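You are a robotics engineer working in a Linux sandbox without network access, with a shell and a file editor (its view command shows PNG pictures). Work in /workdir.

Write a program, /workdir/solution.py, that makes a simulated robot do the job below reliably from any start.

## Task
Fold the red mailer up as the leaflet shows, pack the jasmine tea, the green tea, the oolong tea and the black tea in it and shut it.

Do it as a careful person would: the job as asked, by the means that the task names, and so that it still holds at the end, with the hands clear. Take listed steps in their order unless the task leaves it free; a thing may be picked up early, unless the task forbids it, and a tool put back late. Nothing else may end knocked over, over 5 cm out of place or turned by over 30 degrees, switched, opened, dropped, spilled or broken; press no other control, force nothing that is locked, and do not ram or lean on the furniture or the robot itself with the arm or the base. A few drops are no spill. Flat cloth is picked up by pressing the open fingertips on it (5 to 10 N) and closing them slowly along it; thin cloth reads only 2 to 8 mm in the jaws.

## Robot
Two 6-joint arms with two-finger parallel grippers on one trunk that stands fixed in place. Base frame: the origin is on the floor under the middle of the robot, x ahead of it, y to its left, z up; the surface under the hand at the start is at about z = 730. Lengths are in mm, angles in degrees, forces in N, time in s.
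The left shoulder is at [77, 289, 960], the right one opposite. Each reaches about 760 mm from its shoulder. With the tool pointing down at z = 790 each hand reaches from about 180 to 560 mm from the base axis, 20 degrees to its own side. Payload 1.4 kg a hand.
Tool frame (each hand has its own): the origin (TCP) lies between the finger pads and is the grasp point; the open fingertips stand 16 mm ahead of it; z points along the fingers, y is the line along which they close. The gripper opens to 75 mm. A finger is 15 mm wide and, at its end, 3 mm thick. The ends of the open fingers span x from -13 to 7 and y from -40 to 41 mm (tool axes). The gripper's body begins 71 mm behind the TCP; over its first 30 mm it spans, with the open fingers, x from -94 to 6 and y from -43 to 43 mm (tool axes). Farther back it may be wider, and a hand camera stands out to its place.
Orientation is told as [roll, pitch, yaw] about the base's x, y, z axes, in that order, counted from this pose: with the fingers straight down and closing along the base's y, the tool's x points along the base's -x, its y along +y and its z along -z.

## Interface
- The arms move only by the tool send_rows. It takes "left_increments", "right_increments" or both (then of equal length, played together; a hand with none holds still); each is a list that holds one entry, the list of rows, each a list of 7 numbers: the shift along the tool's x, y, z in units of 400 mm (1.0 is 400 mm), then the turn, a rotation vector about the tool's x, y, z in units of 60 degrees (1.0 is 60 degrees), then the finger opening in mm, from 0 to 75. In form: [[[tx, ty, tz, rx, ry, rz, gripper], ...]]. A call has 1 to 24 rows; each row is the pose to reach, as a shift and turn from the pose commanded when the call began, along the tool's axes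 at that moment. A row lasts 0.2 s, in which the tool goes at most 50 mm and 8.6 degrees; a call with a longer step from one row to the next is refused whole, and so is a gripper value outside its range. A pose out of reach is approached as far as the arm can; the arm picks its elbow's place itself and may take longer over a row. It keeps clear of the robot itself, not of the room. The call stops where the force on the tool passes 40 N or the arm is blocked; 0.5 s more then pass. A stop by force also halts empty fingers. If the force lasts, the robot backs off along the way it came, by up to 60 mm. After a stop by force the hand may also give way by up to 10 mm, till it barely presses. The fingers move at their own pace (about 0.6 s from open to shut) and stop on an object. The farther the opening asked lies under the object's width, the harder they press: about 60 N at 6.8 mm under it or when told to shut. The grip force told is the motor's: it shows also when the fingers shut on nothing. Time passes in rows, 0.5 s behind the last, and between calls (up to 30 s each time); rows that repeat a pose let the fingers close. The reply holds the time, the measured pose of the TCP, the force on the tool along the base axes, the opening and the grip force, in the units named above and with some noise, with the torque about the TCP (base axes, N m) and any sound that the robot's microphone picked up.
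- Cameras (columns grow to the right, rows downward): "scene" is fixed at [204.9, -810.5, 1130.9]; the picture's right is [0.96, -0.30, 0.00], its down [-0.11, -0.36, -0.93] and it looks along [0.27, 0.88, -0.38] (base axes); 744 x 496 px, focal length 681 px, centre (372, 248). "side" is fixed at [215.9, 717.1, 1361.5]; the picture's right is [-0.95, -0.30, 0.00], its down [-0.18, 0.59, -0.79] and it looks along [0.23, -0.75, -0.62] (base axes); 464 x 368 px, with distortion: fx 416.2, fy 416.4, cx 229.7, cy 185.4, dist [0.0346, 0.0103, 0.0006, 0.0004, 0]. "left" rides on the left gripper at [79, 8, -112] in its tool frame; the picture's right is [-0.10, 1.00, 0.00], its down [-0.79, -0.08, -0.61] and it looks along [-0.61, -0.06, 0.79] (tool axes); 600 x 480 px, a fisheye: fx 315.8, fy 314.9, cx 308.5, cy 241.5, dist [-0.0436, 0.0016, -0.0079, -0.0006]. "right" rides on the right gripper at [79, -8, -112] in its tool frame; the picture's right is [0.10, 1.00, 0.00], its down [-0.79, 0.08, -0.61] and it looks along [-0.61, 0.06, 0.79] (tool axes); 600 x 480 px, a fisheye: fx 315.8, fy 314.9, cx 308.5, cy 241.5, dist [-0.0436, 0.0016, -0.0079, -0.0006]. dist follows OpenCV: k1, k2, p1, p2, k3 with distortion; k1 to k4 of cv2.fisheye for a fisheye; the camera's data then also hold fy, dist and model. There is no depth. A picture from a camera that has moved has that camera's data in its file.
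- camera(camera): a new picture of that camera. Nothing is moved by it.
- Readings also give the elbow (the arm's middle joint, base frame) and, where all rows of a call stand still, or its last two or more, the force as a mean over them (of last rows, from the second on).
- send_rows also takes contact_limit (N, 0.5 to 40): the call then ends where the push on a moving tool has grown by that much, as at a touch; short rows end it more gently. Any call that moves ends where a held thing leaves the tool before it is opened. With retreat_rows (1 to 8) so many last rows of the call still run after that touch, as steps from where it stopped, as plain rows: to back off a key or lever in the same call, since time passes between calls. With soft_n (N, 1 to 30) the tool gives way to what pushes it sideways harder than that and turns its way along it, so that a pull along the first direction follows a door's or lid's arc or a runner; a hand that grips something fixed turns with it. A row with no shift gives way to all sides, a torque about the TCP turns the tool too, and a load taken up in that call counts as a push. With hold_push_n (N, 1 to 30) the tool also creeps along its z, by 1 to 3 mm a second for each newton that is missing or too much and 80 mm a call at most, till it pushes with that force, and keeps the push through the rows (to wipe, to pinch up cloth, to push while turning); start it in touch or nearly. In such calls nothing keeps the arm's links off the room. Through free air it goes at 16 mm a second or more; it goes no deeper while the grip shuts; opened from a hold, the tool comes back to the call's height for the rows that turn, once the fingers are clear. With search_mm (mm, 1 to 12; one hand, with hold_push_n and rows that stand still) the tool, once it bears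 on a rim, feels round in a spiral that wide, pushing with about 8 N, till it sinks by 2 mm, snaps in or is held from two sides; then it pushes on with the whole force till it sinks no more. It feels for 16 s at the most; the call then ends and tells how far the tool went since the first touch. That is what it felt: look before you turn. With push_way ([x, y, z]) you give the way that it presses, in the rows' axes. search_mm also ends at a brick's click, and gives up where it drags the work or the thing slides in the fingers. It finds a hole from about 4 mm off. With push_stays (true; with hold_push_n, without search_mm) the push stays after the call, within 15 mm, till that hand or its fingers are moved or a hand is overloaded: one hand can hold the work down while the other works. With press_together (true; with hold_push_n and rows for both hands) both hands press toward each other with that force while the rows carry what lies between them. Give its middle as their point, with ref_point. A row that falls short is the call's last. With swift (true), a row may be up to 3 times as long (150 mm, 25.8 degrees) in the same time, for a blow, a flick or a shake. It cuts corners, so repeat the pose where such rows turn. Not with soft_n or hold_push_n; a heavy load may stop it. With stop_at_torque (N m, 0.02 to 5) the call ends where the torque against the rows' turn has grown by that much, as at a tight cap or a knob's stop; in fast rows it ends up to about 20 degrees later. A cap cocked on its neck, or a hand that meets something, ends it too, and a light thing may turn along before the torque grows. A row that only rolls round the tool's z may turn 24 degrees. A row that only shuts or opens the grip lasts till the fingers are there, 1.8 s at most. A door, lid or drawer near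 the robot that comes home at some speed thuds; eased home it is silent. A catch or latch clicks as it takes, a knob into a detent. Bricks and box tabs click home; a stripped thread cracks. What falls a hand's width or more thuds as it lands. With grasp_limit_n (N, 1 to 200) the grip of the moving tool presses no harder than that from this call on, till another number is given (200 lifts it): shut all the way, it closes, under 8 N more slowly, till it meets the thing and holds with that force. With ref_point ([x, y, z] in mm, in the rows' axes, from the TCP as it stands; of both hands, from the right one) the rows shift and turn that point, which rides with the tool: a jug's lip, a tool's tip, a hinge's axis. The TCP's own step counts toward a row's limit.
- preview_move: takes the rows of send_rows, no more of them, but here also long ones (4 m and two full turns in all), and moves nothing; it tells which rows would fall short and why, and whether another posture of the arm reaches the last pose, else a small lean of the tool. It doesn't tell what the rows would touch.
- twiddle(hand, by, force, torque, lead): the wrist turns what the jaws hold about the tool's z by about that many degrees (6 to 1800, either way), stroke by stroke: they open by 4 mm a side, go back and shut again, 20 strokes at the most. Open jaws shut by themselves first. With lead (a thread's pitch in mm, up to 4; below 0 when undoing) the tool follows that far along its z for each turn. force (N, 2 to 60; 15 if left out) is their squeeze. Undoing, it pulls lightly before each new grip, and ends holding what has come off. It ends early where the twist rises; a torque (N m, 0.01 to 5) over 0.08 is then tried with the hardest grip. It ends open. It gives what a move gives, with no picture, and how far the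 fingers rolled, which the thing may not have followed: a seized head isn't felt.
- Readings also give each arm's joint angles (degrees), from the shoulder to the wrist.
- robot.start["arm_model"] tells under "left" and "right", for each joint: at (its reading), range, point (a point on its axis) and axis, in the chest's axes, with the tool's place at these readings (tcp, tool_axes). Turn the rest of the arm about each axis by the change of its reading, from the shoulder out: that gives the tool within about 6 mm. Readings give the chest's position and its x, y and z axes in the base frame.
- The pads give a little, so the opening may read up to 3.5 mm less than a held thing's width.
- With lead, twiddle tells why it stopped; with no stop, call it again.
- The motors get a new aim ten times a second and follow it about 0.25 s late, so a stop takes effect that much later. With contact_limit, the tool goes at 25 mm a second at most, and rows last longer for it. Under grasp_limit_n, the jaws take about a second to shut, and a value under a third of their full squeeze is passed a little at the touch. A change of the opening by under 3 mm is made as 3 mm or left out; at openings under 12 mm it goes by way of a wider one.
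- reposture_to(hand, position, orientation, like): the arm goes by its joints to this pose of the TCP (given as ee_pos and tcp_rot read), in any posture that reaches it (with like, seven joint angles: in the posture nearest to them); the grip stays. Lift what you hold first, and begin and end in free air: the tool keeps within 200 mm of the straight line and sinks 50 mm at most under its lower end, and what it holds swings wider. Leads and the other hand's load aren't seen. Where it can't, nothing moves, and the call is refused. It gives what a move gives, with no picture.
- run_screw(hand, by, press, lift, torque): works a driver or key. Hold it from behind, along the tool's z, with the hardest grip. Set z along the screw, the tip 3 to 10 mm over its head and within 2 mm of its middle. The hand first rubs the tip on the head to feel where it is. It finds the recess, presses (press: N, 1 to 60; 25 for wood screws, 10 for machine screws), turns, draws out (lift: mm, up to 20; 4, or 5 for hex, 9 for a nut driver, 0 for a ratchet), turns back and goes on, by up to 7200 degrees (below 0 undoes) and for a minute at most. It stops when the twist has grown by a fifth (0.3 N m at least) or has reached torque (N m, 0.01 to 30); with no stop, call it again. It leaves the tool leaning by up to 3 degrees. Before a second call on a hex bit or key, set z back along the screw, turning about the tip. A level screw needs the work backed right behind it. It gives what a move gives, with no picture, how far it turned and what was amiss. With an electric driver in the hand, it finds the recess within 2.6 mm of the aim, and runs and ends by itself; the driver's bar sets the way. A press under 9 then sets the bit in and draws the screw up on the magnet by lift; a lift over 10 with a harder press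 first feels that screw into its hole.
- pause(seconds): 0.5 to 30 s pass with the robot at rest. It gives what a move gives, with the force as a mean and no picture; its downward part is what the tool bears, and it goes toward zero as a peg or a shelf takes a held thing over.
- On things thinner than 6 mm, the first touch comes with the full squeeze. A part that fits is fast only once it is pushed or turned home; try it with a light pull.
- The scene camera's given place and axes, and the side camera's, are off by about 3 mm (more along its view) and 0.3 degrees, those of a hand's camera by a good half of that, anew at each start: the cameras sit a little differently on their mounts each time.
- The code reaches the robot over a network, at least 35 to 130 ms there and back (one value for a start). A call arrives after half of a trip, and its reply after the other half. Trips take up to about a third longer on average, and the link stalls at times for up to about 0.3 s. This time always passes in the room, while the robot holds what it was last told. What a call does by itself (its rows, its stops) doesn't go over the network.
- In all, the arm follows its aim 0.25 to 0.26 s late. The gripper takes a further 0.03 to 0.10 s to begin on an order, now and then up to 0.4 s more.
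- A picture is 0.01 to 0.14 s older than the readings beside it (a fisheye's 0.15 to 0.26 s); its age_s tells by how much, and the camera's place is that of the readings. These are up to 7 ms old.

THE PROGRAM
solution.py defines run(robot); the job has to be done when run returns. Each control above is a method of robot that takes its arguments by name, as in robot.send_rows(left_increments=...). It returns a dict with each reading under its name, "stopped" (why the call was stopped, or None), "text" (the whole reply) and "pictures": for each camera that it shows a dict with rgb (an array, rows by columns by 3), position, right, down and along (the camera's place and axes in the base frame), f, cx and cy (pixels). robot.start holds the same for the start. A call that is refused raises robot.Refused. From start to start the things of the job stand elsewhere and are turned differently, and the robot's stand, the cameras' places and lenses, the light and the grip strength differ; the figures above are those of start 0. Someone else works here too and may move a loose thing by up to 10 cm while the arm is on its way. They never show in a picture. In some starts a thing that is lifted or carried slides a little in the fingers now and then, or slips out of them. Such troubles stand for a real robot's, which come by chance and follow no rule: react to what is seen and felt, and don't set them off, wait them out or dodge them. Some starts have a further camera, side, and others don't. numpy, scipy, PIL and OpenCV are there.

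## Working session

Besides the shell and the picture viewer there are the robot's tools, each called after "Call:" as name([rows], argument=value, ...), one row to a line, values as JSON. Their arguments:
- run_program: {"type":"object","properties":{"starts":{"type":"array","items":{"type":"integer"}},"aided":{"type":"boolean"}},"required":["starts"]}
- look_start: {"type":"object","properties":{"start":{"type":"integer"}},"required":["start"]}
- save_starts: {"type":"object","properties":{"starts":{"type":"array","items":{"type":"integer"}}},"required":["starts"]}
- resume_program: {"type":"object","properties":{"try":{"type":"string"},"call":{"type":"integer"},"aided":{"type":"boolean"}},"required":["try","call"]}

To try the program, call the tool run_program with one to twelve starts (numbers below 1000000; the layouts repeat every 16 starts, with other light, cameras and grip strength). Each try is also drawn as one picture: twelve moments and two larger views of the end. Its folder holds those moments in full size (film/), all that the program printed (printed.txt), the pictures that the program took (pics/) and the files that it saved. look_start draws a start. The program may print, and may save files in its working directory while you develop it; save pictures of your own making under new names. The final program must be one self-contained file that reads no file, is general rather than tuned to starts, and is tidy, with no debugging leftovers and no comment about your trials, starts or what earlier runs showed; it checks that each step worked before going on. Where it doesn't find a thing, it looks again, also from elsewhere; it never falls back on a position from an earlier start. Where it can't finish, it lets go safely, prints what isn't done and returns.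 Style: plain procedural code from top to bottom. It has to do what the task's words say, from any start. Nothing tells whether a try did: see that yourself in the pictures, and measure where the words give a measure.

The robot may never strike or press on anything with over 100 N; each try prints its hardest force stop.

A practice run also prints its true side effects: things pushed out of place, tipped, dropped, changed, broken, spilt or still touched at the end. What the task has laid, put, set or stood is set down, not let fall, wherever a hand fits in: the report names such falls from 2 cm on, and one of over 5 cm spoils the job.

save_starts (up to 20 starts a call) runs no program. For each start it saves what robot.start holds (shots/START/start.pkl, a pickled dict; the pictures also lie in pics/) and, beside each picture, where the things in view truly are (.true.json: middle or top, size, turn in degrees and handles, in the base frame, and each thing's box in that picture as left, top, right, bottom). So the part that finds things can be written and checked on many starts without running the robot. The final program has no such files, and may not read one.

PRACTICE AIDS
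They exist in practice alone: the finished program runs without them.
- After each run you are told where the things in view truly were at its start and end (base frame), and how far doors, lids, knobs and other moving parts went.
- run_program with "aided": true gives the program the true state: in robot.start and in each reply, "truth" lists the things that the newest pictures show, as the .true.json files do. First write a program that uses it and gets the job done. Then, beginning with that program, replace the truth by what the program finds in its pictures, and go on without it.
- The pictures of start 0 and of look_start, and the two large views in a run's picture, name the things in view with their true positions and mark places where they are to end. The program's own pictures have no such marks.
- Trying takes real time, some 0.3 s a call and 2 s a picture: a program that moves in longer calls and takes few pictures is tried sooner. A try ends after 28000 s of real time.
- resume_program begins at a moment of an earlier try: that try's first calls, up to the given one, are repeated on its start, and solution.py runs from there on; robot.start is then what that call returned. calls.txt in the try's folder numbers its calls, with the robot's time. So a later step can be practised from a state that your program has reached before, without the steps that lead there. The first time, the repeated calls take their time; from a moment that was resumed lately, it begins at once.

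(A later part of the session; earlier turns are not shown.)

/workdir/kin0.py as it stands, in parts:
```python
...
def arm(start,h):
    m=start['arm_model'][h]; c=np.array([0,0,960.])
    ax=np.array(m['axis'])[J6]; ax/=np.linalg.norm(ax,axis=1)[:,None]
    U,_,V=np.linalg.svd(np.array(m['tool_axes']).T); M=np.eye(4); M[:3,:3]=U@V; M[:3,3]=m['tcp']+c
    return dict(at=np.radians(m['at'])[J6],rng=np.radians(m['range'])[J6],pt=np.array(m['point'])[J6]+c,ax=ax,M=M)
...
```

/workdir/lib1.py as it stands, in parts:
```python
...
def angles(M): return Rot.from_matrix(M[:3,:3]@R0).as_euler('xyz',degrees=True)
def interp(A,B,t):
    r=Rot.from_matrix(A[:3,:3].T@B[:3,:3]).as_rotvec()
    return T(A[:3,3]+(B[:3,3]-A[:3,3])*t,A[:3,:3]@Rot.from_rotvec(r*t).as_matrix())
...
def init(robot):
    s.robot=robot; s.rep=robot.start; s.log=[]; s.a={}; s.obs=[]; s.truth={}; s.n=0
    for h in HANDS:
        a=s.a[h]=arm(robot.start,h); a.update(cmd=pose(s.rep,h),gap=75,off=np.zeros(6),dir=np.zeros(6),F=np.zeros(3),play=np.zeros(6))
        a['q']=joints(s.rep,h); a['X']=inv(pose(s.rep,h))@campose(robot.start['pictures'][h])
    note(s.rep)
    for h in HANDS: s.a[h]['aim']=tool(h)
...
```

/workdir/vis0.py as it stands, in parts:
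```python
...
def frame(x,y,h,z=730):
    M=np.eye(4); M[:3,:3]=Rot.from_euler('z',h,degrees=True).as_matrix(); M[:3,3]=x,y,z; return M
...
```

```bash
mkdir -p /workdir/src /workdir/old; cd /workdir; cp lib1.py steps.py geo.py kin0.py vis0.py old/; cat > src/a_math.py <<'E'
from types import SimpleNamespace

import cv2
import numpy as np
from scipy.optimize import least_squares
from scipy.spatial.transform import Rotation

L, R = 'left', 'right'
HANDS = (L, R)
SIDE = {L: 1, R: -1}
OTHER = {L: R, R: L}
X, Y, Z = np.eye(3)
DOWN = np.diag([-1., 1, -1])
TIP = (2, 0, 16)
inv, norm = np.linalg.inv, np.linalg.norm
s = SimpleNamespace()


class Trouble(Exception):
    """A move could not be made as planned."""


# ---------------------------------------------------------------- poses

def rotm(axis, angle):
    K = np.array([[0, -axis[2], axis[1]], [axis[2], 0, -axis[0]], [-axis[1], axis[0], 0]])
    return np.eye(3) + np.sin(angle) * K + (1 - np.cos(angle)) * K @ K


def turn(axis, degrees):
    return rotm(axis, np.radians(degrees))


def rotvec(M):
    v = np.array([M[2, 1] - M[1, 2], M[0, 2] - M[2, 0], M[1, 0] - M[0, 1]]) / 2
    n = norm(v)
    return v if n < 1e-9 else v / n * np.arctan2(n, (np.trace(M[:3, :3]) - 1) / 2)


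def unrotvec(v):
    n = norm(v)
    return rotm(v / n, n) if n > 1e-12 else np.eye(3)


def rigid(p, rot=np.eye(3)):
    M = np.eye(4)
    M[:3, :3], M[:3, 3] = rot, p
    return M


def twist(x):
    return rigid(x[:3], unrotvec(x[3:]))


def square(rot):
    U, _, V = np.linalg.svd(rot)
    return U @ V


def apply(M, points):
    return np.asarray(points, float) @ M[:3, :3].T + M[:3, 3]


def between(A, B, t):
    return rigid(A[:3, 3] + (B[:3, 3] - A[:3, 3]) * t, A[:3, :3] @ unrotvec(rotvec(A[:3, :3].T @ B[:3, :3]) * t))


def apart(A, B):
    return norm(A[:3, 3] - B[:3, 3]), np.degrees(norm(rotvec(A[:3, :3].T @ B[:3, :3])))


def on_table(x, y, heading):
    return rigid([x, y, s.table], turn(Z, heading))


def heading(M):
    return np.degrees(np.arctan2(M[1, 0], M[0, 0]))


def wrap(degrees, period=360):
    return (degrees + period / 2) % period - period / 2


def cos(degrees):
    return np.cos(np.radians(degrees))


def sin(degrees):
    return np.sin(np.radians(degrees))

E
cat > src/b_model.py <<'E'

# ---------------------------------------------------------------- the mailer
# Its frame has the origin under the middle of the floor, x toward the lid and z up.
# A panel is (parent, point of its crease, direction away from the crease, outline when flat).

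def mailer_panels():
    def whole(half):
        return half + [(u, -v) for u, v in half[::-1]]

    panels = {
        'floor': (None, None, None, whole([(-56, 92), (56, 92)])),
        'front': ('floor', (-56, 0), (-1, 0), whole([(-56, 90), (-114.5, 90), (-114.5, 10), (-111.5, 7), (-104.5, 2)])),
        'back': ('floor', (56, 0), (1, 0), whole([(56, 90), (114.7, 90)])),
        'lid': ('back', (114.7, 0), (1, 0), whole([(114.7, 83.3), (224, 83.3)])),
        'tuck': ('lid', (224, 0), (1, 0), whole([(224, 78.5), (258, 78.5), (265, 77), (272, 72.5), (276, 66), (277.5, 58)]))}
    ear = [(59, 89), (112.5, 89), (111, 116), (97, 141.3), (62, 141.3), (59, 138)]
    wing = [(118.5, 82), (120, 93), (125, 103), (135, 114), (148, 123.5), (163, 132.5), (202.5, 132.5), (218.5, 84), (218.5, 82)]
    for side, g in SIDE.items():
        for name, parent, crease, outline in (
                ('front ear', 'front', 89, [(-u, v) for u, v in ear]),
                ('back ear', 'back', 89, ear),
                ('outer', 'floor', 92, [(-57, 92), (57, 92), (57, 150.5), (-57, 150.5)]),
                ('top', side + ' outer', 150.5, [(-55, 150.5), (55, 150.5), (55, 156.3), (-55, 156.3)]),
                ('inner', side + ' top', 156.3, [(-53.5, 156.3), (53.5, 156.3), (50.7, 213.3), (-50.7, 213.3)]),
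                ('wing', 'lid', 82, wing)):
            panels[f'{side} {name}'] = (parent, (0, g * crease), (0, g), [(u, g * v) for u, v in outline])
    return panels


def flat_maps():
    """Maps of the flat blank, a pixel to the mm: which panel lies there, and how far each panel is."""
    label = np.full((900, 900), 255, np.uint8)
    far = []
    for k, panel in enumerate(PANELS.values()):
        mask = np.zeros((900, 900), np.uint8)
        cv2.fillPoly(mask, [np.int32((np.array(panel[3])[:, ::-1] + 450) * 16)], 1, shift=4)
        label[mask > 0] = k
        far.append(cv2.distanceTransform(1 - mask, cv2.DIST_L2, 5))
    return label, np.array(far)


def rim_points():
    """Points round every panel: panel number, place, outward normal, and whether the card is cut there."""
    out = []
    for k, panel in enumerate(PANELS.values()):
        A = np.array(panel[3], float)
        B = np.roll(A, -1, 0)
        sense = np.sign((A[:, 0] * B[:, 1] - A[:, 1] * B[:, 0]).sum())
        for a, b in zip(A, B):
            count = int(norm(b - a) / 5)
            n = np.array([b[1] - a[1], a[0] - b[0]]) * sense / norm(b - a)
            for t in (np.arange(count) + .5) / max(count, 1):
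                p = a + (b - a) * t
                out.append([k, *p, 1, *n, 0, LABEL[tuple(np.int32(p + n * 1.4 + 450.5))] in (255, k)])
    out = np.array(out)
    return out[:, 0].astype(int), out[:, 1:4], out[:, 4:7], out[:, 7] > 0


PANELS = mailer_panels()
NAMES = list(PANELS)
LABEL, FAR = flat_maps()
RIM_PANEL, RIM_POINT, RIM_NORMAL, RIM_CUT = rim_points()
TEA = np.array([46., 70, 20])


def folded(angles):
    """For each panel the transform from the flat blank to where these crease angles put it."""
    out = {}
    for name, (parent, p, d, _) in PANELS.items():
        out[name] = out[parent] if parent else np.eye(4)
        if parent and angles.get(name):
            rot, p = turn([d[1], -d[0], 0], angles[name]), np.array([*p, 1.])
            out[name] = out[parent] @ rigid(p - rot @ p, rot)
    return np.array(list(out.values()))


def carried(name, angles):
    return folded(angles)[NAMES.index(name)]


def card_distance(points, folds):
    """Distance from each point (mailer frame) to each panel."""
    q = (points[None] - folds[:, None, :3, 3]) @ folds[:, :3, :3]
    i = np.clip(q[..., :2] + 450.5, 0, 899).astype(int)
    return np.hypot(FAR[np.arange(len(folds))[:, None], i[..., 0], i[..., 1]], q[..., 2] - 1) - 1

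E
cat > src/c_arm.py <<'E'

# ---------------------------------------------------------------- the arms

JOINTS = [0, 1, 3, 4, 5, 6]
STIFFNESS = np.array([80, 80, 80, 10, 10, 10.])
PLAY = np.radians([.18, 0, 0, 0, .13, .1])
SAG = np.radians([0, 0, .1, .3, .1, 0])
FINGER = np.array([(5.5, 14.5), (-1.5, 14.5), (5, 5), (-10, 5), (4, -5), (-8, -5), (-18, -5), (3, -15), (-12, -15), (-26, -15),
                   (2, -27), (-18, -27), (-38, -27), (0, -39), (-25, -39), (-55, -39), (-2, -51), (-25, -51), (-50, -51),
                   (-75, -48), (-95, -51)])
PALM = np.array([(x, y, -76, 16) for x in (-80, -56, -32, -8) for y in (-30, 0, 30)] + [(-72, 0, -98, 18)]
                + [(-44, 0, z, 31) for z in (-100, -125, -150)] + [(15, 0, -122, 8), (45, 0, -122, 8), (85, 0, -120, 22)])


def read_chain(start, h):
    m = start['arm_model'][h]
    chest = rigid(np.round(start['chest position']), square(np.array(start['chest axes']).T))
    axes = np.array(m['axis'])[JOINTS] @ chest[:3, :3].T
    return SimpleNamespace(zero=np.radians(m['at'])[JOINTS], points=apply(chest, m['point'])[JOINTS],
                           axes=axes / norm(axes, axis=1)[:, None],
                           tool=chest @ rigid(m['tcp'], square(np.array(m['tool_axes']).T)))


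def corrected(chain, offsets, base):
    return SimpleNamespace(zero=chain.zero - offsets, points=apply(base, chain.points),
                           axes=chain.axes @ base[:3, :3].T, tool=base @ chain.tool)


def forward(chain, q):
    """Tool pose, and the places and directions of the joint axes."""
    rot, shift, points, axes = np.eye(3), np.zeros(3), [], []
    for axis, point, angle in zip(chain.axes, chain.points, q - chain.zero):
        axes.append(rot @ axis)
        points.append(rot @ point + shift)
        step = rotm(axis, angle)
        shift = shift + rot @ (point - step @ point)
        rot = rot @ step
    return rigid(shift, rot) @ chain.tool, np.array(points), np.array(axes)


def jacobian(chain, q):
    M, points, axes = forward(chain, q)
    return M, np.vstack([np.cross(axes, M[:3, 3] - points).T, axes.T])


def inverse(chain, M, q):
    """Joint angles near q for the tool pose M; None where there are none."""
    weight = np.array([1, 1, 1, 200, 200, 200.])
    for _ in range(30):
        F, J = jacobian(chain, q)
        e = np.r_[M[:3, 3] - F[:3, 3], rotvec(M[:3, :3] @ F[:3, :3].T)] * weight
        if np.abs(e).max() < .02:
            return q
        J = J * weight[:, None]
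        d = np.linalg.solve(J.T @ J + np.eye(6) * 4, J.T @ e)
        q = q + d * min(1, .4 / np.abs(d).max())
    return None


def gravity(chain, q):
    """Torque (N m) of the arm's weight about each joint."""
    M, P, axes = forward(chain, q)
    centres = np.array([(P[1] + P[2]) / 2, (P[2] + P[3]) / 2, P[4], M[:3] @ [-35, 0, -110, 1]])
    masses = np.array([1.2, 1, .8, 1]) * (np.arange(6)[:, None] <= [1, 2, 3, 5])
    return -np.cross(axes, masses @ centres - masses.sum(1)[:, None] * P)[:, 2] / 102


def spare(a, q):
    """Degrees left to the nearest joint limit."""
    return -99 if q is None else np.degrees(np.minimum(q - a.range[:, 0], a.range[:, 1] - q)).min()


def posture(h, M):
    """Joint angles for the true tool pose M, in the arm's usual posture."""
    a = s.arm[h]
    wrist = M[:3] @ [-44, 0, -150, 1] - a.read.points[0]
    q = np.radians([0, 35, 95, 45, 90, 0])
    q[0] = -np.arctan2(wrist[1], wrist[0])
    F, _, axes = forward(a.true, q)
    q[5] = np.clip(rotvec(M[:3, :3] @ F[:3, :3].T) @ axes[5], -2, 2)
    return inverse(a.true, M, q)


def hand_balls(gap):
    """Balls (x, y, z, radius) that fill the gripper and its camera, in the tool frame."""
    r = np.minimum((3 + (14.5 - FINGER[:, 1]) * .28) / 2, np.interp(FINGER[:, 0], [-95, -50], [6, 11]))
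    rails = [(x, g * max(54 - gap / 2, 30), -78, 8) for x in (-6, -82) for g in (-1, 1)]
    return np.vstack([np.c_[FINGER[:, 0], g * (gap / 2 + r), FINGER[:, 1], r] for g in (-1, 1)] + [PALM, rails])


def arm_balls(chain, q, gap):
    M, P, axes = forward(chain, q)
    hand = hand_balls(gap)
    out = axes[4] * np.sign(axes[4] @ (P[4] - P[5]))
    links = [(*(P[4] + out * k), 31) for k in (-35, -5, 20)] + [(*((P[3] + P[4]) / 2), 35)]
    links += [(*(P[3] + (P[2] - P[3]) * k), 42) for k in np.linspace(0, 1, 6)]
    return np.vstack([np.c_[apply(M, hand[:, :3]), hand[:, 3]], links])


def balls_now(h):
    a = s.arm[h]
    return arm_balls(a.true, a.q, a.gap)


def ball_gap(A, B):
    return (norm(A[:, None, :3] - B[None, :, :3], axis=2) - A[:, None, 3] - B[None, :, 3]).min()


def room(balls, other, folds):
    """Distances from an arm to the other arm, the robot's stand, the leaflet, the table, the mailer and the teas."""
    p, r = balls[:, :3], balls[:, 3]
    height = p[:, 2] - s.table
    out = {'arm': ball_gap(balls, other) - 10,
           'stand': (np.hypot(np.maximum(p[:, 0] - 170, 0), np.maximum(p[:, 2] - 850, 0)) - r).min(),
           'leaflet': (650 + .4 * height - p[:, 0] - r).min(),
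           'table': (height - r).min(),
           'mailer': (card_distance(apply(inv(s.box), p), folds) - r).min()}
    for name, place in s.teas.items():
        out[name] = (norm(np.maximum(np.abs(apply(inv(place), p) - [0, 0, 10]) - TEA / 2, 0), axis=1) - r).min()
    return out


# ---------------------------------------------------------------- talking to the robot

def reading(reply, h):
    rot = Rotation.from_euler('xyz', reply[h + '_tcp_rot'], degrees=True).as_matrix()
    return rigid(reply[h + '_ee_pos'], rot @ DOWN)


def camera_pose(picture):
    return rigid(picture['position'], square(np.stack([picture[k] for k in ('right', 'down', 'along')], 1)))


def note(reply):
    """Keep the reply, and where the joints truly stand, with their play and sag."""
    s.reply = reply
    s.heard += reply['text'].lower().count('click')
    for h, a in s.arm.items():
        rough = np.radians(reply[h + '_joint angles'])[JOINTS]
        q = inverse(a.read, reading(reply, h), rough)
        q = rough if q is None else q
        a.play = np.clip(a.play - (q - a.motors), -PLAY, PLAY)
        a.motors = q
        a.q = q + a.play + SAG * gravity(a.read, q)


def call(name, **arguments):
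    try:
        reply = getattr(s.robot, name)(**arguments)
    except s.robot.Refused as refusal:
        raise Trouble(f'{name} was refused: {refusal}')
    if name != 'camera':
        note(reply)
    return reply


def tool(h):
    return forward(s.arm[h].true, s.arm[h].q)[0]


def tip(h, point=TIP):
    """Where a point of the tool is, in the mailer's frame."""
    return apply(inv(s.box) @ tool(h), point)


def rest(h, lift=0):
    """Drop the push of a hand and make its commanded pose known again."""
    a = s.arm[h]
    M = rigid([0, 0, lift]) @ reading(s.reply, h)
    call('reposture_to', hand=h, position=M[:3, 3].tolist(),
         orientation=Rotation.from_matrix(M[:3, :3] @ DOWN).as_euler('xyz', degrees=True).tolist())
    a.command, a.aim, a.aim_q, a.force, a.way, a.lost = M, tool(h), a.q, np.zeros(3), np.zeros(6), False


def begin(robot):
    start = robot.start
    s.robot, s.arm, s.heard, s.table, s.angles, s.teas, s.sightings = robot, {}, 0, 730., {}, {}, []
    s.fixed = {c: camera_pose(p) for c, p in start['pictures'].items() if c not in HANDS}
    for h in HANDS:
        chain, mount = read_chain(start, h), inv(reading(start, h)) @ camera_pose(start['pictures'][h])
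        s.arm[h] = SimpleNamespace(read=chain, true=chain, range=np.radians(start['arm_model'][h]['range'])[JOINTS],
                                   motors=np.radians(start[h + '_joint angles'])[JOINTS], play=np.zeros(6),
                                   gap=start[h + '_finger_gap'], told_mount=mount, mount=mount)
    note(start)
    for h in HANDS:
        rest(h)


def send(commands, gaps, **options):
    """Play commanded poses (a list for each hand) as rows."""
    rows = {h: [] for h in commands}
    last = {h: s.arm[h].command for h in commands}
    for i in range(len(next(iter(commands.values())))):
        parts = int(max(max(np.divide(apart(last[h], commands[h][i]), (48, 8.3))) for h in commands)) + 1
        for h in commands:
            rows[h] += [(between(last[h], commands[h][i], (k + 1) / parts), gaps[h][i]) for k in range(parts)]
            last[h] = commands[h][i]
    for i in range(0, len(next(iter(rows.values()))), 24):
        arguments = {}
        for h in commands:
            steps = [(inv(s.arm[h].command) @ M, gap) for M, gap in rows[h][i:i + 24]]
            arguments[h + '_increments'] = [[[*(D[:3, 3] / 400).tolist(), *(np.degrees(rotvec(D)) / 60).tolist(), float(gap)]
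                                             for D, gap in steps]]
        reply = call('send_rows', **arguments, **options)
        for h in commands:
            s.arm[h].command, s.arm[h].gap = rows[h][i:i + 24][-1]
        if reply['stopped'] or 'short by' in reply['text']:
            for h in commands:
                s.arm[h].lost = True
            raise Trouble(f"the move ended early: {reply['stopped'] or 'out of reach'}")


def follow(h, path, gaps=None, forces=None, hold=1, **options):
    """Lead the tool through true poses. The commands run ahead by the joints' friction and by the push wanted."""
    a = s.arm[h]
    count = len(path)

    def per_row(value, now):
        value = np.array(now if value is None else value, float)
        if value.ndim == np.ndim(now):
            value = np.linspace(now, value, count + 1)[1:]
        return list(value) + [value[-1]] * (count + hold - len(value))

    gaps, forces = per_row(gaps, a.gap), per_row(forces, a.force)
    q = a.aim_q
    since, way, commands = q if a.force.any() else a.q, a.way, []
    b = s.arm[OTHER[h]]
    other, other_told = balls_now(OTHER[h]), arm_balls(b.read, b.motors, b.gap)
    for i, (M, gap, force) in enumerate(zip(list(path) + [path[-1]] * hold, gaps, forces)):
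        q = inverse(a.true, M, q)
        if q is None:
            raise Trouble(f'the {h} hand cannot reach that far')
        moving = np.abs(q - since) > np.radians(.12)
        way = np.where(moving, np.sign(q - since), way * (.6 if i < count else 1))
        since = np.where(moving, q, since)
        load = gravity(a.true, q)
        friction = np.radians([.4, .35, .3, .9, .95, 1] + np.abs(load) * [0, .1, .11, .25, 1, 0])
        told = q - SAG * load + way * (friction + PLAY) + jacobian(a.true, q)[1][:3].T @ force / 1000 / STIFFNESS
        if spare(a, told) < 1.2:
            raise Trouble(f'the {h} arm is at a joint limit')
        if min(ball_gap(arm_balls(a.true, q, gap), other), ball_gap(arm_balls(a.read, told, gap), other_told)) < 3:
            raise Trouble('the hands would meet')
        commands.append(forward(a.read, told)[0])
    send({h: commands}, {h: gaps}, **options)
    a.aim, a.aim_q, a.force, a.way = path[-1], q, forces[-1], way


def go(h, *poses, step=30, gap=None, force=None, hold=1, **options):
    """Straight moves through the poses, at most step mm to a row."""
    path, A = [], s.arm[h].aim
    for B in poses:
        count = int(max(np.divide(apart(A, B), (step, 6)))) + 1
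        path += [between(A, B, (i + 1) / count) for i in range(count)]
        A = B
    follow(h, path, gap, force, hold, **options)


def backed(M, back=0, up=0):
    """The tool pose M drawn back along the fingers and lifted."""
    return rigid([0, 0, up]) @ M @ rigid([0, 0, -back])


def travel(h, M, gap=None, hold=2):
    """A free move to M by way of the joints, round whatever is known to be in the way."""
    a = s.arm[h]
    gap = a.gap if gap is None else gap
    other, folds = balls_now(OTHER[h]), folded(s.angles)
    first, last = a.aim_q, posture(h, M)
    if spare(a, last) < 3:
        raise Trouble(f'the {h} hand cannot take that pose')

    def free(q):
        return np.array(list(room(arm_balls(a.true, q, max(gap, a.gap)), other, folds).values()))

    def leg(p, q, step):
        count = int(max(np.divide(apart(forward(a.true, p)[0], forward(a.true, q)[0]), (step, step / 6)).max(),
                        np.degrees(np.abs(q - p).max()) * 6 / step)) + 1
        return list(np.linspace(p, q, count + 1)[1:])

    ends = [(forward(a.true, q)[0], free(q)) for q in (first, last)]

    def passable(p, q):
        for k in leg(p, q, 18)[::-1]:
            here = forward(a.true, k)[0]
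            need = np.minimum(20, np.min([gaps - 2 + .1 * apart(end, here)[0] for end, gaps in ends], 0))
            if (free(k) < need).any():
                return False
        return True

    def detours(end):
        poses = [backed(end, back, up) for back, up in ((0, 30), (40, 0), (20, 60), (80, 0), (50, 110), (120, 40), (0, 170))]
        return [q for q in (posture(h, P) for P in poses) if spare(a, q) > 4]

    route = [first, last]
    if not passable(first, last):
        outs = [first] + [q for q in detours(ends[0][0]) if passable(first, q)]
        ins = [last] + [q for q in detours(ends[1][0]) if passable(q, last)]
        pairs = sorted(((p, q) for p in outs for q in ins), key=lambda pq: norm(pq[0] - first) + norm(pq[1] - last))
        route = next(([first, p, q, last] for p, q in pairs if passable(p, q)), None)
        for height in (900, 970):
            for y in (150, 300, 420):
                via = posture(h, rigid([360, SIDE[h] * y, height], turn(Y, -20) @ DOWN)) if route is None else None
                p = None if via is None else next((p for p in outs if passable(p, via)), None)
                q = None if p is None else next((q for q in ins if passable(via, q)), None)
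                route = route if q is None else [first, p, via, q, last]
        if route is None:
            raise Trouble(f'no free way for the {h} hand')
    joints = [k for p, q in zip(route, route[1:]) if p is not q for k in leg(p, q, 40) + [q]]
    follow(h, [forward(a.true, q)[0] for q in joints], gap, np.zeros(3), hold)


def attitude(h, yaw=0, pitch=0, lean=0):
    """Yaw turns the fingers' sloping side inward, pitch points them toward that side, lean points them inward."""
    return turn(Z, -SIDE[h] * yaw) @ turn(Y, -pitch) @ turn(X, -SIDE[h] * lean)


def at(p, rot, point=TIP, frame=None):
    """The tool pose that has the given point of the tool at p of the mailer's frame."""
    rot = rot @ DOWN
    return (s.box if frame is None else frame) @ rigid(np.array(p, float) - rot @ point, rot)

E
cat > src/d_see.py <<'E'

# ---------------------------------------------------------------- seeing

def lens(picture, slope):
    """Distance from the picture's centre, in focal lengths, of a ray at this angle from the axis."""
    k = picture.get('dist')
    if picture.get('model') == 'fisheye':
        t = slope ** 2
        return slope * (1 + t * (k[0] + t * (k[1] + t * (k[2] + t * k[3]))))
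    r = np.tan(np.minimum(slope, 1.2))
    return r if k is None else r * (1 + r ** 2 * (k[0] + r ** 2 * (k[1] + r ** 2 * k[4])))


def project(picture, camera, points):
    q = (points - camera[:3, 3]) @ camera[:3, :3]
    r = np.hypot(q[..., 0], q[..., 1]) + 1e-9
    scale = lens(picture, np.minimum(np.arctan2(r, q[..., 2]), 1.5)) / r
    return q[..., :2] * scale[..., None] * [picture['f'], picture.get('fy', picture['f'])] + [picture['cx'], picture['cy']]


def sample(image, pixels, outside=0):
    pixels = np.clip(pixels, -50, 2000).astype(np.float32)
    return cv2.remap(image, pixels[..., 0], pixels[..., 1], cv2.INTER_LINEAR, borderValue=outside)


def in_view(picture, pixels):
    height, width = picture['rgb'].shape[:2]
    inside = (pixels > 6).all(-1) & (pixels < [width - 7, height - 7]).all(-1)
    return inside & ((norm(pixels - [picture['cx'], picture['cy']], axis=-1) < 290) | (picture.get('model') != 'fisheye'))


def hidden(eye, points, balls, margin):
    """Which of the points the balls hide from the eye."""
    ray = points - eye
    length = norm(ray, axis=1)[:, None]
    centre = balls[:, :3] - eye
    along = ray / length @ centre.T
    near = norm(centre, axis=1)
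    size = balls[:, 3] * 1.3 + margin + near * .02
    return ((near > size + 25) & (along > 0) & (along < length + balls[:, 3]) & (near ** 2 - along ** 2 < size ** 2)).any(1)


def snap(name, picture=None):
    """A picture with its camera's true pose, its redness, and the balls of the arms that may hide things."""
    picture = picture or call('camera', camera=name)['pictures'][name]
    rgb = picture['rgb'].astype(np.float32)
    red, green = rgb[..., 0], rgb[..., 1]
    camera = tool(name) @ s.arm[name].mount if name in HANDS else s.fixed[name]
    return SimpleNamespace(name=name, picture=picture, camera=camera, rgb=rgb, strength=red - 1.2 * green,
                           red=np.clip(((red - green) / (red + green + 8) - .2) / .22, 0, 1),
                           balls=np.vstack([balls_now(h) for h in HANDS]))


def cast(eye, rays, folds):
    """How far each ray runs (in lengths of itself) till it meets card; all in the mailer's frame."""
    origin = ((eye - folds[:, :3, 3])[:, None] @ folds[:, :3, :3])
    way = rays[None] @ folds[:, :3, :3]
    run = (1 - origin[..., 2]) / np.where(np.abs(way[..., 2]) < 1e-9, 1e-9, way[..., 2])
    i = np.clip(origin[..., :2] + way[..., :2] * run[..., None] + 450.5, 0, 899).astype(int)
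    met = (LABEL[i[..., 0], i[..., 1]] == np.arange(len(folds))[:, None]) & (run > 0)
    return np.where(met, run, np.inf).min(0)


def rim_in(folds, panel, points):
    return np.einsum('nij,nj->ni', folds[panel, :3, :3], points) + folds[panel, :3, 3]


def visible_rims(view, camera, box, folds):
    """The rim points that this view should show, as outlines against the background or as cut edges before other card."""
    local = inv(box) @ camera
    eye, axes = local[:3, 3], folds[RIM_PANEL, :3, :3]
    place = rim_in(folds, RIM_PANEL, RIM_POINT)
    ray = place - eye
    depth = norm(ray, axis=1)[:, None]
    outward = np.einsum('nij,nj->ni', axes, RIM_NORMAL)
    across = np.cross(ray, np.cross(outward, axes[:, :, 2]))
    across /= norm(across, axis=1)[:, None] + 1e-9
    across *= np.where((across * outward).sum(1) < 0, -1, 1)[:, None] * depth / view.picture['f']
    facing = -(ray * axes[:, :, 2]).sum(1) / depth[:, 0]
    behind = np.minimum(cast(eye, ray + 4 * across, folds), cast(eye, ray + 8 * across, folds))
    seen = (cast(eye, ray, folds) > 1 - 3 / depth[:, 0]) & in_view(view.picture, project(view.picture, local, place))
    seen &= ~hidden(camera[:3, 3], apply(box, place), view.balls, 2)
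    outline = seen & np.isinf(behind) & np.isfinite(cast(eye, ray - 4 * across, folds))
    ridge = seen & ~outline & RIM_CUT & (behind > 1 + 8 / depth[:, 0]) & (-(ray * outward).sum(1) > .4 * depth[:, 0])
    ridge &= depth[:, 0] < 1.1 * view.picture['f']
    k = np.flatnonzero(outline | ridge)
    points = RIM_POINT[k] + (np.sign(facing[k]) * outline[k])[:, None] * Z
    pixels = project(view.picture, local, rim_in(folds, RIM_PANEL[k], points))
    along = project(view.picture, local, place[k] + np.cross(outward, axes[:, :, 2])[k]) - project(view.picture, local, place[k])
    normal = along[:, ::-1] * [1, -1] / (norm(along, axis=1)[:, None] + 1e-9)
    normal *= np.sign(((project(view.picture, local, place[k] + across[k]) - project(view.picture, local, place[k])) * normal).sum(1))[:, None]
    return SimpleNamespace(panel=RIM_PANEL[k], points=points, pixels=pixels, normal=normal, ridge=ridge[k],
                           spacing=np.minimum(1, norm(along, axis=1)))


def match_rims(view, rims, reach):
    """Search up to reach pixels across each rim for where it really is."""
    steps = np.arange(-reach - 3, reach + 3.1, .5)
    across = rims.pixels[:, None] + rims.normal[:, None] * steps[None, :, None]
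    red, strength = sample(view.red, across), sample(view.strength, across)
    inside, outside = strength[:, :-12], strength[:, 12:]
    drop = (strength[:, 4:-8] - strength[:, 8:-4]) / (np.abs(inside) + 10) * red[:, :-12] * (1 - np.minimum(red[:, 10:-2], red[:, 12:]))
    dip = (np.minimum(inside, outside) - strength[:, 6:-6]) / (np.abs(inside + outside) / 2 + 10) * red[:, :-12] * red[:, 12:]
    score = np.where(rims.ridge[:, None], dip, drop)
    best = (score * np.exp(-.5 * (steps[6:-6] / reach) ** 2)).argmax(1)
    rows = np.arange(len(best))
    near = np.clip(best[:, None] + np.arange(-2, 3), 0, score.shape[1] - 1)
    weight = np.maximum(score[rows[:, None], near], 0) ** 2 + 1e-9
    rims.found = score[rows, best] > .14
    rims.target = rims.pixels + rims.normal * ((steps[6:-6][near] * weight).sum(1) / weight.sum(1))[:, None]


def fit_mailer(views, box, angles, place_sd, angle_sd, camera_sd, reaches):
    """Fit the mailer's place, the named crease angles and a small error of each camera to the rims in the pictures."""
    names = list(angle_sd)
    sd = np.r_[place_sd, [angle_sd[n] for n in names], np.tile(np.repeat(camera_sd, 3) * np.repeat([1, np.pi / 180], 3), len(views))]
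    shared = 3 + len(names)

    def state(x):
        x = x * sd
        return (rigid([x[0], x[1], 0]) @ box @ rigid([0, 0, 0], turn(Z, x[2])),
                {**angles, **{n: angles.get(n, 0) + d for n, d in zip(names, x[3:])}},
                [v.camera @ twist(x[shared + 6 * i:shared + 6 * i + 6]) for i, v in enumerate(views)])

    def misses(x):
        place, bent, cameras = state(x)
        folds = folded(bent)
        return np.concatenate([((project(v.picture, inv(place) @ c, rim_in(folds, r.panel, r.points)) - r.target) * r.normal).sum(1)
                               for v, c, r in zip(views, cameras, rims)])

    x = np.zeros(len(sd))
    for reach in reaches:
        place, bent, cameras = state(x)
        rims = [visible_rims(v, c, place, folded(bent)) for v, c in zip(views, cameras)]
        scale = np.concatenate([np.full(len(r.panel), reach if v.name in HANDS else max(3, reach / 2)) for v, r in zip(views, rims)])
        if len(scale) < 10:
            return SimpleNamespace(box=box, angles=angles, cameras=cameras, quality=0, count=0, cov=np.diag(sd ** 2), sd=angle_sd, agree={})
        for v, r in zip(views, rims):
            r.found, r.target = np.zeros(0, bool), np.zeros((0, 2))
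            if len(r.panel):
                match_rims(v, r, reach if v.name in HANDS else max(3, reach // 2))
        found, spacing, panel = (np.concatenate([getattr(r, key) for r in rims]) for key in ('found', 'spacing', 'panel'))
        e = misses(x)
        J = np.stack([(misses(x + d) - e) / 1e-3 for d in np.eye(len(x)) * 1e-3], 1)
        change = np.zeros(len(x))
        for _ in range(6):
            left = e + J @ change
            weight = found * spacing / ((scale / 3) ** 2 + left ** 2) / 2
            H = J.T @ (J * weight[:, None]) + np.eye(len(x))
            change = -np.linalg.solve(H, J.T @ (weight * e) + x)
        x = x + change
    place, bent, cameras = state(x)
    good = found & (np.abs(misses(x)) < 2)
    cov = inv(H) * np.outer(sd, sd)
    return SimpleNamespace(box=place, angles=bent, cameras=cameras, quality=good.mean(), count=good.sum(), cov=cov,
                           sd={n: cov[3 + i, 3 + i] ** .5 for i, n in enumerate(names)},
                           agree={n: (good[panel == k].sum(), (panel == k).sum()) for k, n in enumerate(NAMES)})


def top_view(view, image, height, step=4):
    """An image of a view laid out on a level plane ahead of the robot; NaN where the view does not show it."""
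    grid = np.stack(np.meshgrid(np.arange(0, 960., step), np.arange(-720, 720., step), [height], indexing='ij'), -1)[:, :, 0]
    pixels = project(view.picture, view.camera, grid)
    out = sample(image, pixels)
    out[~in_view(view.picture, pixels) | hidden(view.camera[:3, 3], grid.reshape(-1, 3), view.balls, 8).reshape(grid.shape[:2])] = np.nan
    return out


def find_blank(views):
    """The place of the flat blank that explains most of the red in the views, and the share of it that is seen."""
    votes = np.array([top_view(v, v.red * 2 - 1, s.table) for v in views])
    votes = (np.nansum(votes, 0) / np.maximum(1, np.isfinite(votes).sum(0))).astype(np.float32)
    shape = (LABEL < 255) - .7 * ((LABEL == 255) & (FAR.min(0) < 24))
    best = (-1, None)
    for angle in range(0, 360, 4):
        offsets = np.stack(np.meshgrid(*[np.arange(-80, 81.) * 4] * 2, indexing='ij'), -1) @ turn(Z, angle)[:2, :2]
        i = np.clip(offsets + 450.5, 0, 899).astype(int)
        score = cv2.filter2D(votes, -1, shape[i[..., 0], i[..., 1]].astype(np.float32), borderType=cv2.BORDER_CONSTANT)[45:165]
        row, column = np.unravel_index(score.argmax(), score.shape)
        if score.max() > best[0]:
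            best = (score.max(), on_table((row + 45) * 4, column * 4 - 720, angle))
    return best[1], best[0] * 16 / np.abs(shape).sum()


def sight(name):
    """Measure where a camera is over the flat blank, for the calibration."""
    view = snap(name)
    known = sum(seen[0] == name for seen in s.sightings) > 1 or name not in HANDS
    fit = fit_mailer([view], s.box, {}, (.01, .01, .01), {}, (10, 4), (16, 10, 6, 4, 3) if known else (44, 36, 28, 20, 14, 10, 6, 4, 3))
    if fit.quality < .7 or fit.count < 70:
        return False
    noise = np.diag(np.repeat([.6, .003], 3) ** 2) + fit.cov[3:, 3:]
    s.sightings.append((name, s.arm[name].q if name in HANDS else camera_pose(view.picture), inv(s.box) @ fit.cameras[0],
                        inv(np.linalg.cholesky(noise))))
    return True


def calibrate():
    """Joint offsets, base and camera mount of each arm, the fixed cameras and the blank's place, from all sightings."""
    sd = np.r_[[.035] * 6, [2] * 3, [.007] * 3, [1.5] * 3, [.003] * 3]

    def model(h, x):
        a, x = s.arm[h], x * sd
        foot = rigid(a.read.points[0])
        return corrected(a.read, x[:6], foot @ twist(x[6:12]) @ inv(foot)), a.told_mount @ twist(x[12:])

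    def place(x):
        return rigid(x[36:39]) @ s.box @ rigid([0, 0, 0], turn(Z, x[39]))

    def errors(x):
        models = {L: model(L, x[:18]), R: model(R, x[18:36])}
        out = [x[:36], x[36:] / 20]
        for name, where, seen, whiten in s.sightings:
            told = forward(models[name][0], where)[0] @ models[name][1] if name in HANDS else where
            D = inv(place(x) @ seen) @ told
            e = np.r_[D[:3, 3], rotvec(D)]
            out.append(whiten @ e if name in HANDS else e / [4, 4, 8, .007, .007, .007])
        return np.concatenate(out)

    x = least_squares(errors, np.zeros(40), loss='soft_l1', f_scale=2, ftol=1e-4).x
    s.box = place(x)
    s.table = s.box[2, 3]
    for h, part in zip(HANDS, (x[:18], x[18:36])):
        a = s.arm[h]
        a.true, a.mount = model(h, part)
        a.aim = forward(a.true, a.aim_q)[0]
    for name, _, seen, _ in s.sightings:
        if name not in HANDS:
            s.fixed[name] = s.box @ seen
    return np.abs(errors(x)[40:]).max()

E
cat > build.py <<'E'
import glob
src=''.join(open(f).read() for f in sorted(glob.glob('/workdir/src/[a-z]_*.py')))
open('/workdir/core.py','w').write(src)
E
python build.py; cat > tmp/t1.py <<'E'
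import sys,pickle,json,time; sys.path.insert(0,'/workdir')
from core import *
import core
np.set_printoptions(precision=1,suppress=True)
core.rest=lambda h:None
for k in range(16):
    class Rb: start=pickle.load(open(f'/workdir/shots/{k}/start.pkl','rb'))
    begin(Rb); t0=time.time()
    m=[t for t in json.load(open(f'/workdir/shots/{k}/pics/000_scene.true.json'))['things'] if t['name']=='red mailer'][0]
    v=snap('scene',Rb.start['pictures']['scene'])
    B,sc=find_blank([v]); f=fit_mailer([v],B,{},(10,10,4),{},(3,.3),(12,8,6,6))
    out=[k,B[:2,3]-m['centre'][:2],round(wrap(heading(B)-m['yaw']-90)),round(sc,2),'|',f.box[:2,3]-m['centre'][:2],round(wrap(heading(f.box)-m['yaw']-90),1),round(f.quality,2),f.count]
    for h in HANDS:
        v=snap(h,Rb.start['pictures'][h]); g=fit_mailer([v],f.box,{},(.01,.01,.01),{},(10,4),(44,36,28,20,14,10,6,4,3)); out+=['|',round(g.quality,2),g.count,np.round(apart(g.cameras[0],v.camera),1)]
    print(*out,round(time.time()-t0,1))
E
python tmp/t1.py
```

```text
0 [3. 2.] -2 0.92 | [ 3.4 -1.2] -0.1 0.98 288 | 0.99 228 [3.2 4.9] | 1.0 231 [6.7 2.3] 0.8
1 [  3. -11.] 1 0.95 | [ 2.  -0.6] 0.2 0.98 282 | 0.99 249 [4.6 5.5] | 0.98 227 [11.8  4.6] 0.6
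2 [-1.  5.] 2 0.92 | [-4.  -1.2] 0.5 0.97 281 | 1.0 205 [3.5 1.4] | 0.98 164 [9.9 3.6] 0.6
3 [  4. -21.] 0 0.93 | [-3.3 -2. ] -0.1 0.99 292 | 0.99 226 [9.4 3.6] | 1.0 250 [1.6 1.8] 0.6
4 [4. 1.] 1 0.93 | [ 6.3 -2.3] 0.6 0.9 260 | 0.98 182 [8.5 3.4] | 0.99 159 [9.9 5. ] 0.8
5 [  1. -15.] 2 0.91 | [-0.4  3.1] 0.1 0.98 281 | 0.98 240 [7.3 1.3] | 0.99 154 [8.8 5.2] 0.6
6 [ 3. -1.] -2 0.87 | [0.9 2.8] 0.1 0.98 290 | 0.99 210 [4.4 4. ] | 0.99 256 [5.9 2.5] 0.6
7 [-4. -4.] -1 0.93 | [-2.4 -3.7] 0.1 0.99 286 | 1.0 234 [5.5 1.1] | 1.0 234 [9.1 3.6] 0.8
8 [-5.  4.] 0 0.93 | [-3.7  4.4] -0.1 0.99 274 | 0.98 245 [22.1  9.9] | 0.99 226 [4.7 1.7] 0.6
9 [ 8. 12.] 1 0.92 | [ 2.4 -2.7] -0.2 0.98 287 | 1.0 230 [6.1 2.6] | 0.99 207 [4.5 2.8] 0.6
10 [-1.  6.] -2 0.93 | [-3.2  4.5] -0.3 0.97 274 | 1.0 235 [5.4 1.6] | 0.93 219 [19.   5.2] 0.7
11 [  9. -29.] 1 0.87 | [ 0.2 -2.1] -0.3 0.94 283 | 0.94 121 [8.7 2.5] | 0.98 223 [6.7 1.5] 0.6
12 [ 2. -5.] -1 0.95 | [-0.6 -4.2] -0.4 0.98 280 | 0.93 223 [15.   3.2] | 0.99 164 [16.4  4.6] 0.6
13 [ -5. -10.] 2 0.92 | [-3.9  3. ] -0.2 0.99 285 | 0.98 151 [14.2  3.1] | 0.98 247 [17.5  6.6] 0.7
14 [  4. -11.] 0 0.86 | [-0.4 -0.1] 0.2 0.79 222 | 0.99 240 [3.4 2.3] | 1.0 229 [4.3 1.8] 0.6
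15 [3. 4.] -1 0.81 | [-0.3 -3.7] 0.5 0.94 253 | 1.0 225 [5.3 1.4] | 0.99 245 [8.4 2.9] 0.6
```

```bash
cd /workdir; ls runs/036_start0; cat runs/036_start0/solution.py 2>/dev/null; cat runs/036_start0/printed.txt | cut -c1-220; cat runs/035_start0/solution.py 2>/dev/null
```

```text
c3.pkl
calls.txt
film
film.png
pics
printed.txt
solution.py
import sys,os; sys.path.insert(0,'/workdir')
from steps import *
@guarded
def run(robot):
    load(robot,'/workdir/runs/035_start0/c2.pkl'); s.verbose=False
    t=(2,3,16); r=52.3; name='right back ear'; W=way(R,0,0,0)
    flick(R,(80,-141.3),(0,1),r,lambda a:W,t,name=name,top=36,n=4,f=6)
    vault(R,(80,-141.3),(0,1),r,W,t,name=name,f=5,top=100)
    go(R,at([80,-150,80],W,t),at([-100,-70,80],way(R,90),t)); look('',R)
    save('c3')
    name='front wall'; t=(2,-3,16)
    unhold(L,30); hold(L,(35,60),way(L,85,42),70)
    go(R,at([-128,-50,30],way(R,90),t),hold=2); local(R)
    for k in range(3):
        flick(R,(-114.5,-50),(1,0),58.5,lambda a:way(R,90),t,name=name,top=36,n=4,f=7)
        if now(name)>5: break
    vault(R,(-114.5,-50),(1,0),58.5,way(R,90),t,name=name,f=6,top=90)
flick 36 ang 36.6 [ 0.2  9.5 33.7] rest 12.9
vault 18 31.7 [ 0.8  5.7 18.6]
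vault 45 49.9 [ 1.  16.1 34.4]
vault 100.0 102.1 [ 0.8 53.6 26.4]
rest 49.8
 T 413.0 -2.0 -88.0  {'rbe': 49.8}
CHECKPOINT c3 call 53
local 0.13 97 [ -8.2 -20.5  -4.1]
flick 36 ang 0.3 [42.4 15.1 42.5] rest 0.3
flick 36 ang 0.6 [41.4 13.6 43.1] rest 0.6
flick 36 ang 0.4 [39.  12.5 42.5] rest 0.4
vault 18 0.7 [26.3  9.8 27.7]
vault 45 0.7 [21.8  0.5 37.4]
    ['right'] marg 44 clear 1 [ 44.  43.  92.  45.  90. -48.] {'plat': 94, 'tab': 54}
ERR hands too close
end T 419.0 -5.0 -86.0  {'fw': 0.7, 'rbe': 49.8}
import sys,os; sys.path.insert(0,'/workdir')
from steps import *
@guarded
def run(robot):
    load(robot,'/workdir/runs/007_start0/c1.pkl'); s.verbose=False
    unhold(L,30); hold(L,(40,50),way(L,80,35),60)
    t=(2,3,16); r=52.3; name='right back ear'; W=way(R,0,0,0)
    go(R,at([80,-152,40],W,t),gap=0,hold=2); local(R)
    save('c2')
    for k in range(3):
        flick(R,(80,-141.3),(0,1),r,lambda a:W,t,name=name,top=36,n=4,f=6)
        if now(name)>5: break
    unhold(L,30); hold(L,(-45,50),way(L,80,35),60)
    name='right front ear'
    go(R,at([-80,-160,70],W,t))
    for k in range(3):
        flick(R,(-80,-141.3),(0,1),r,lambda a:way(R,0,-6,-6),(-3,3,16),name=name,top=36,n=4,f=6)
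        if now(name)>5: break
```

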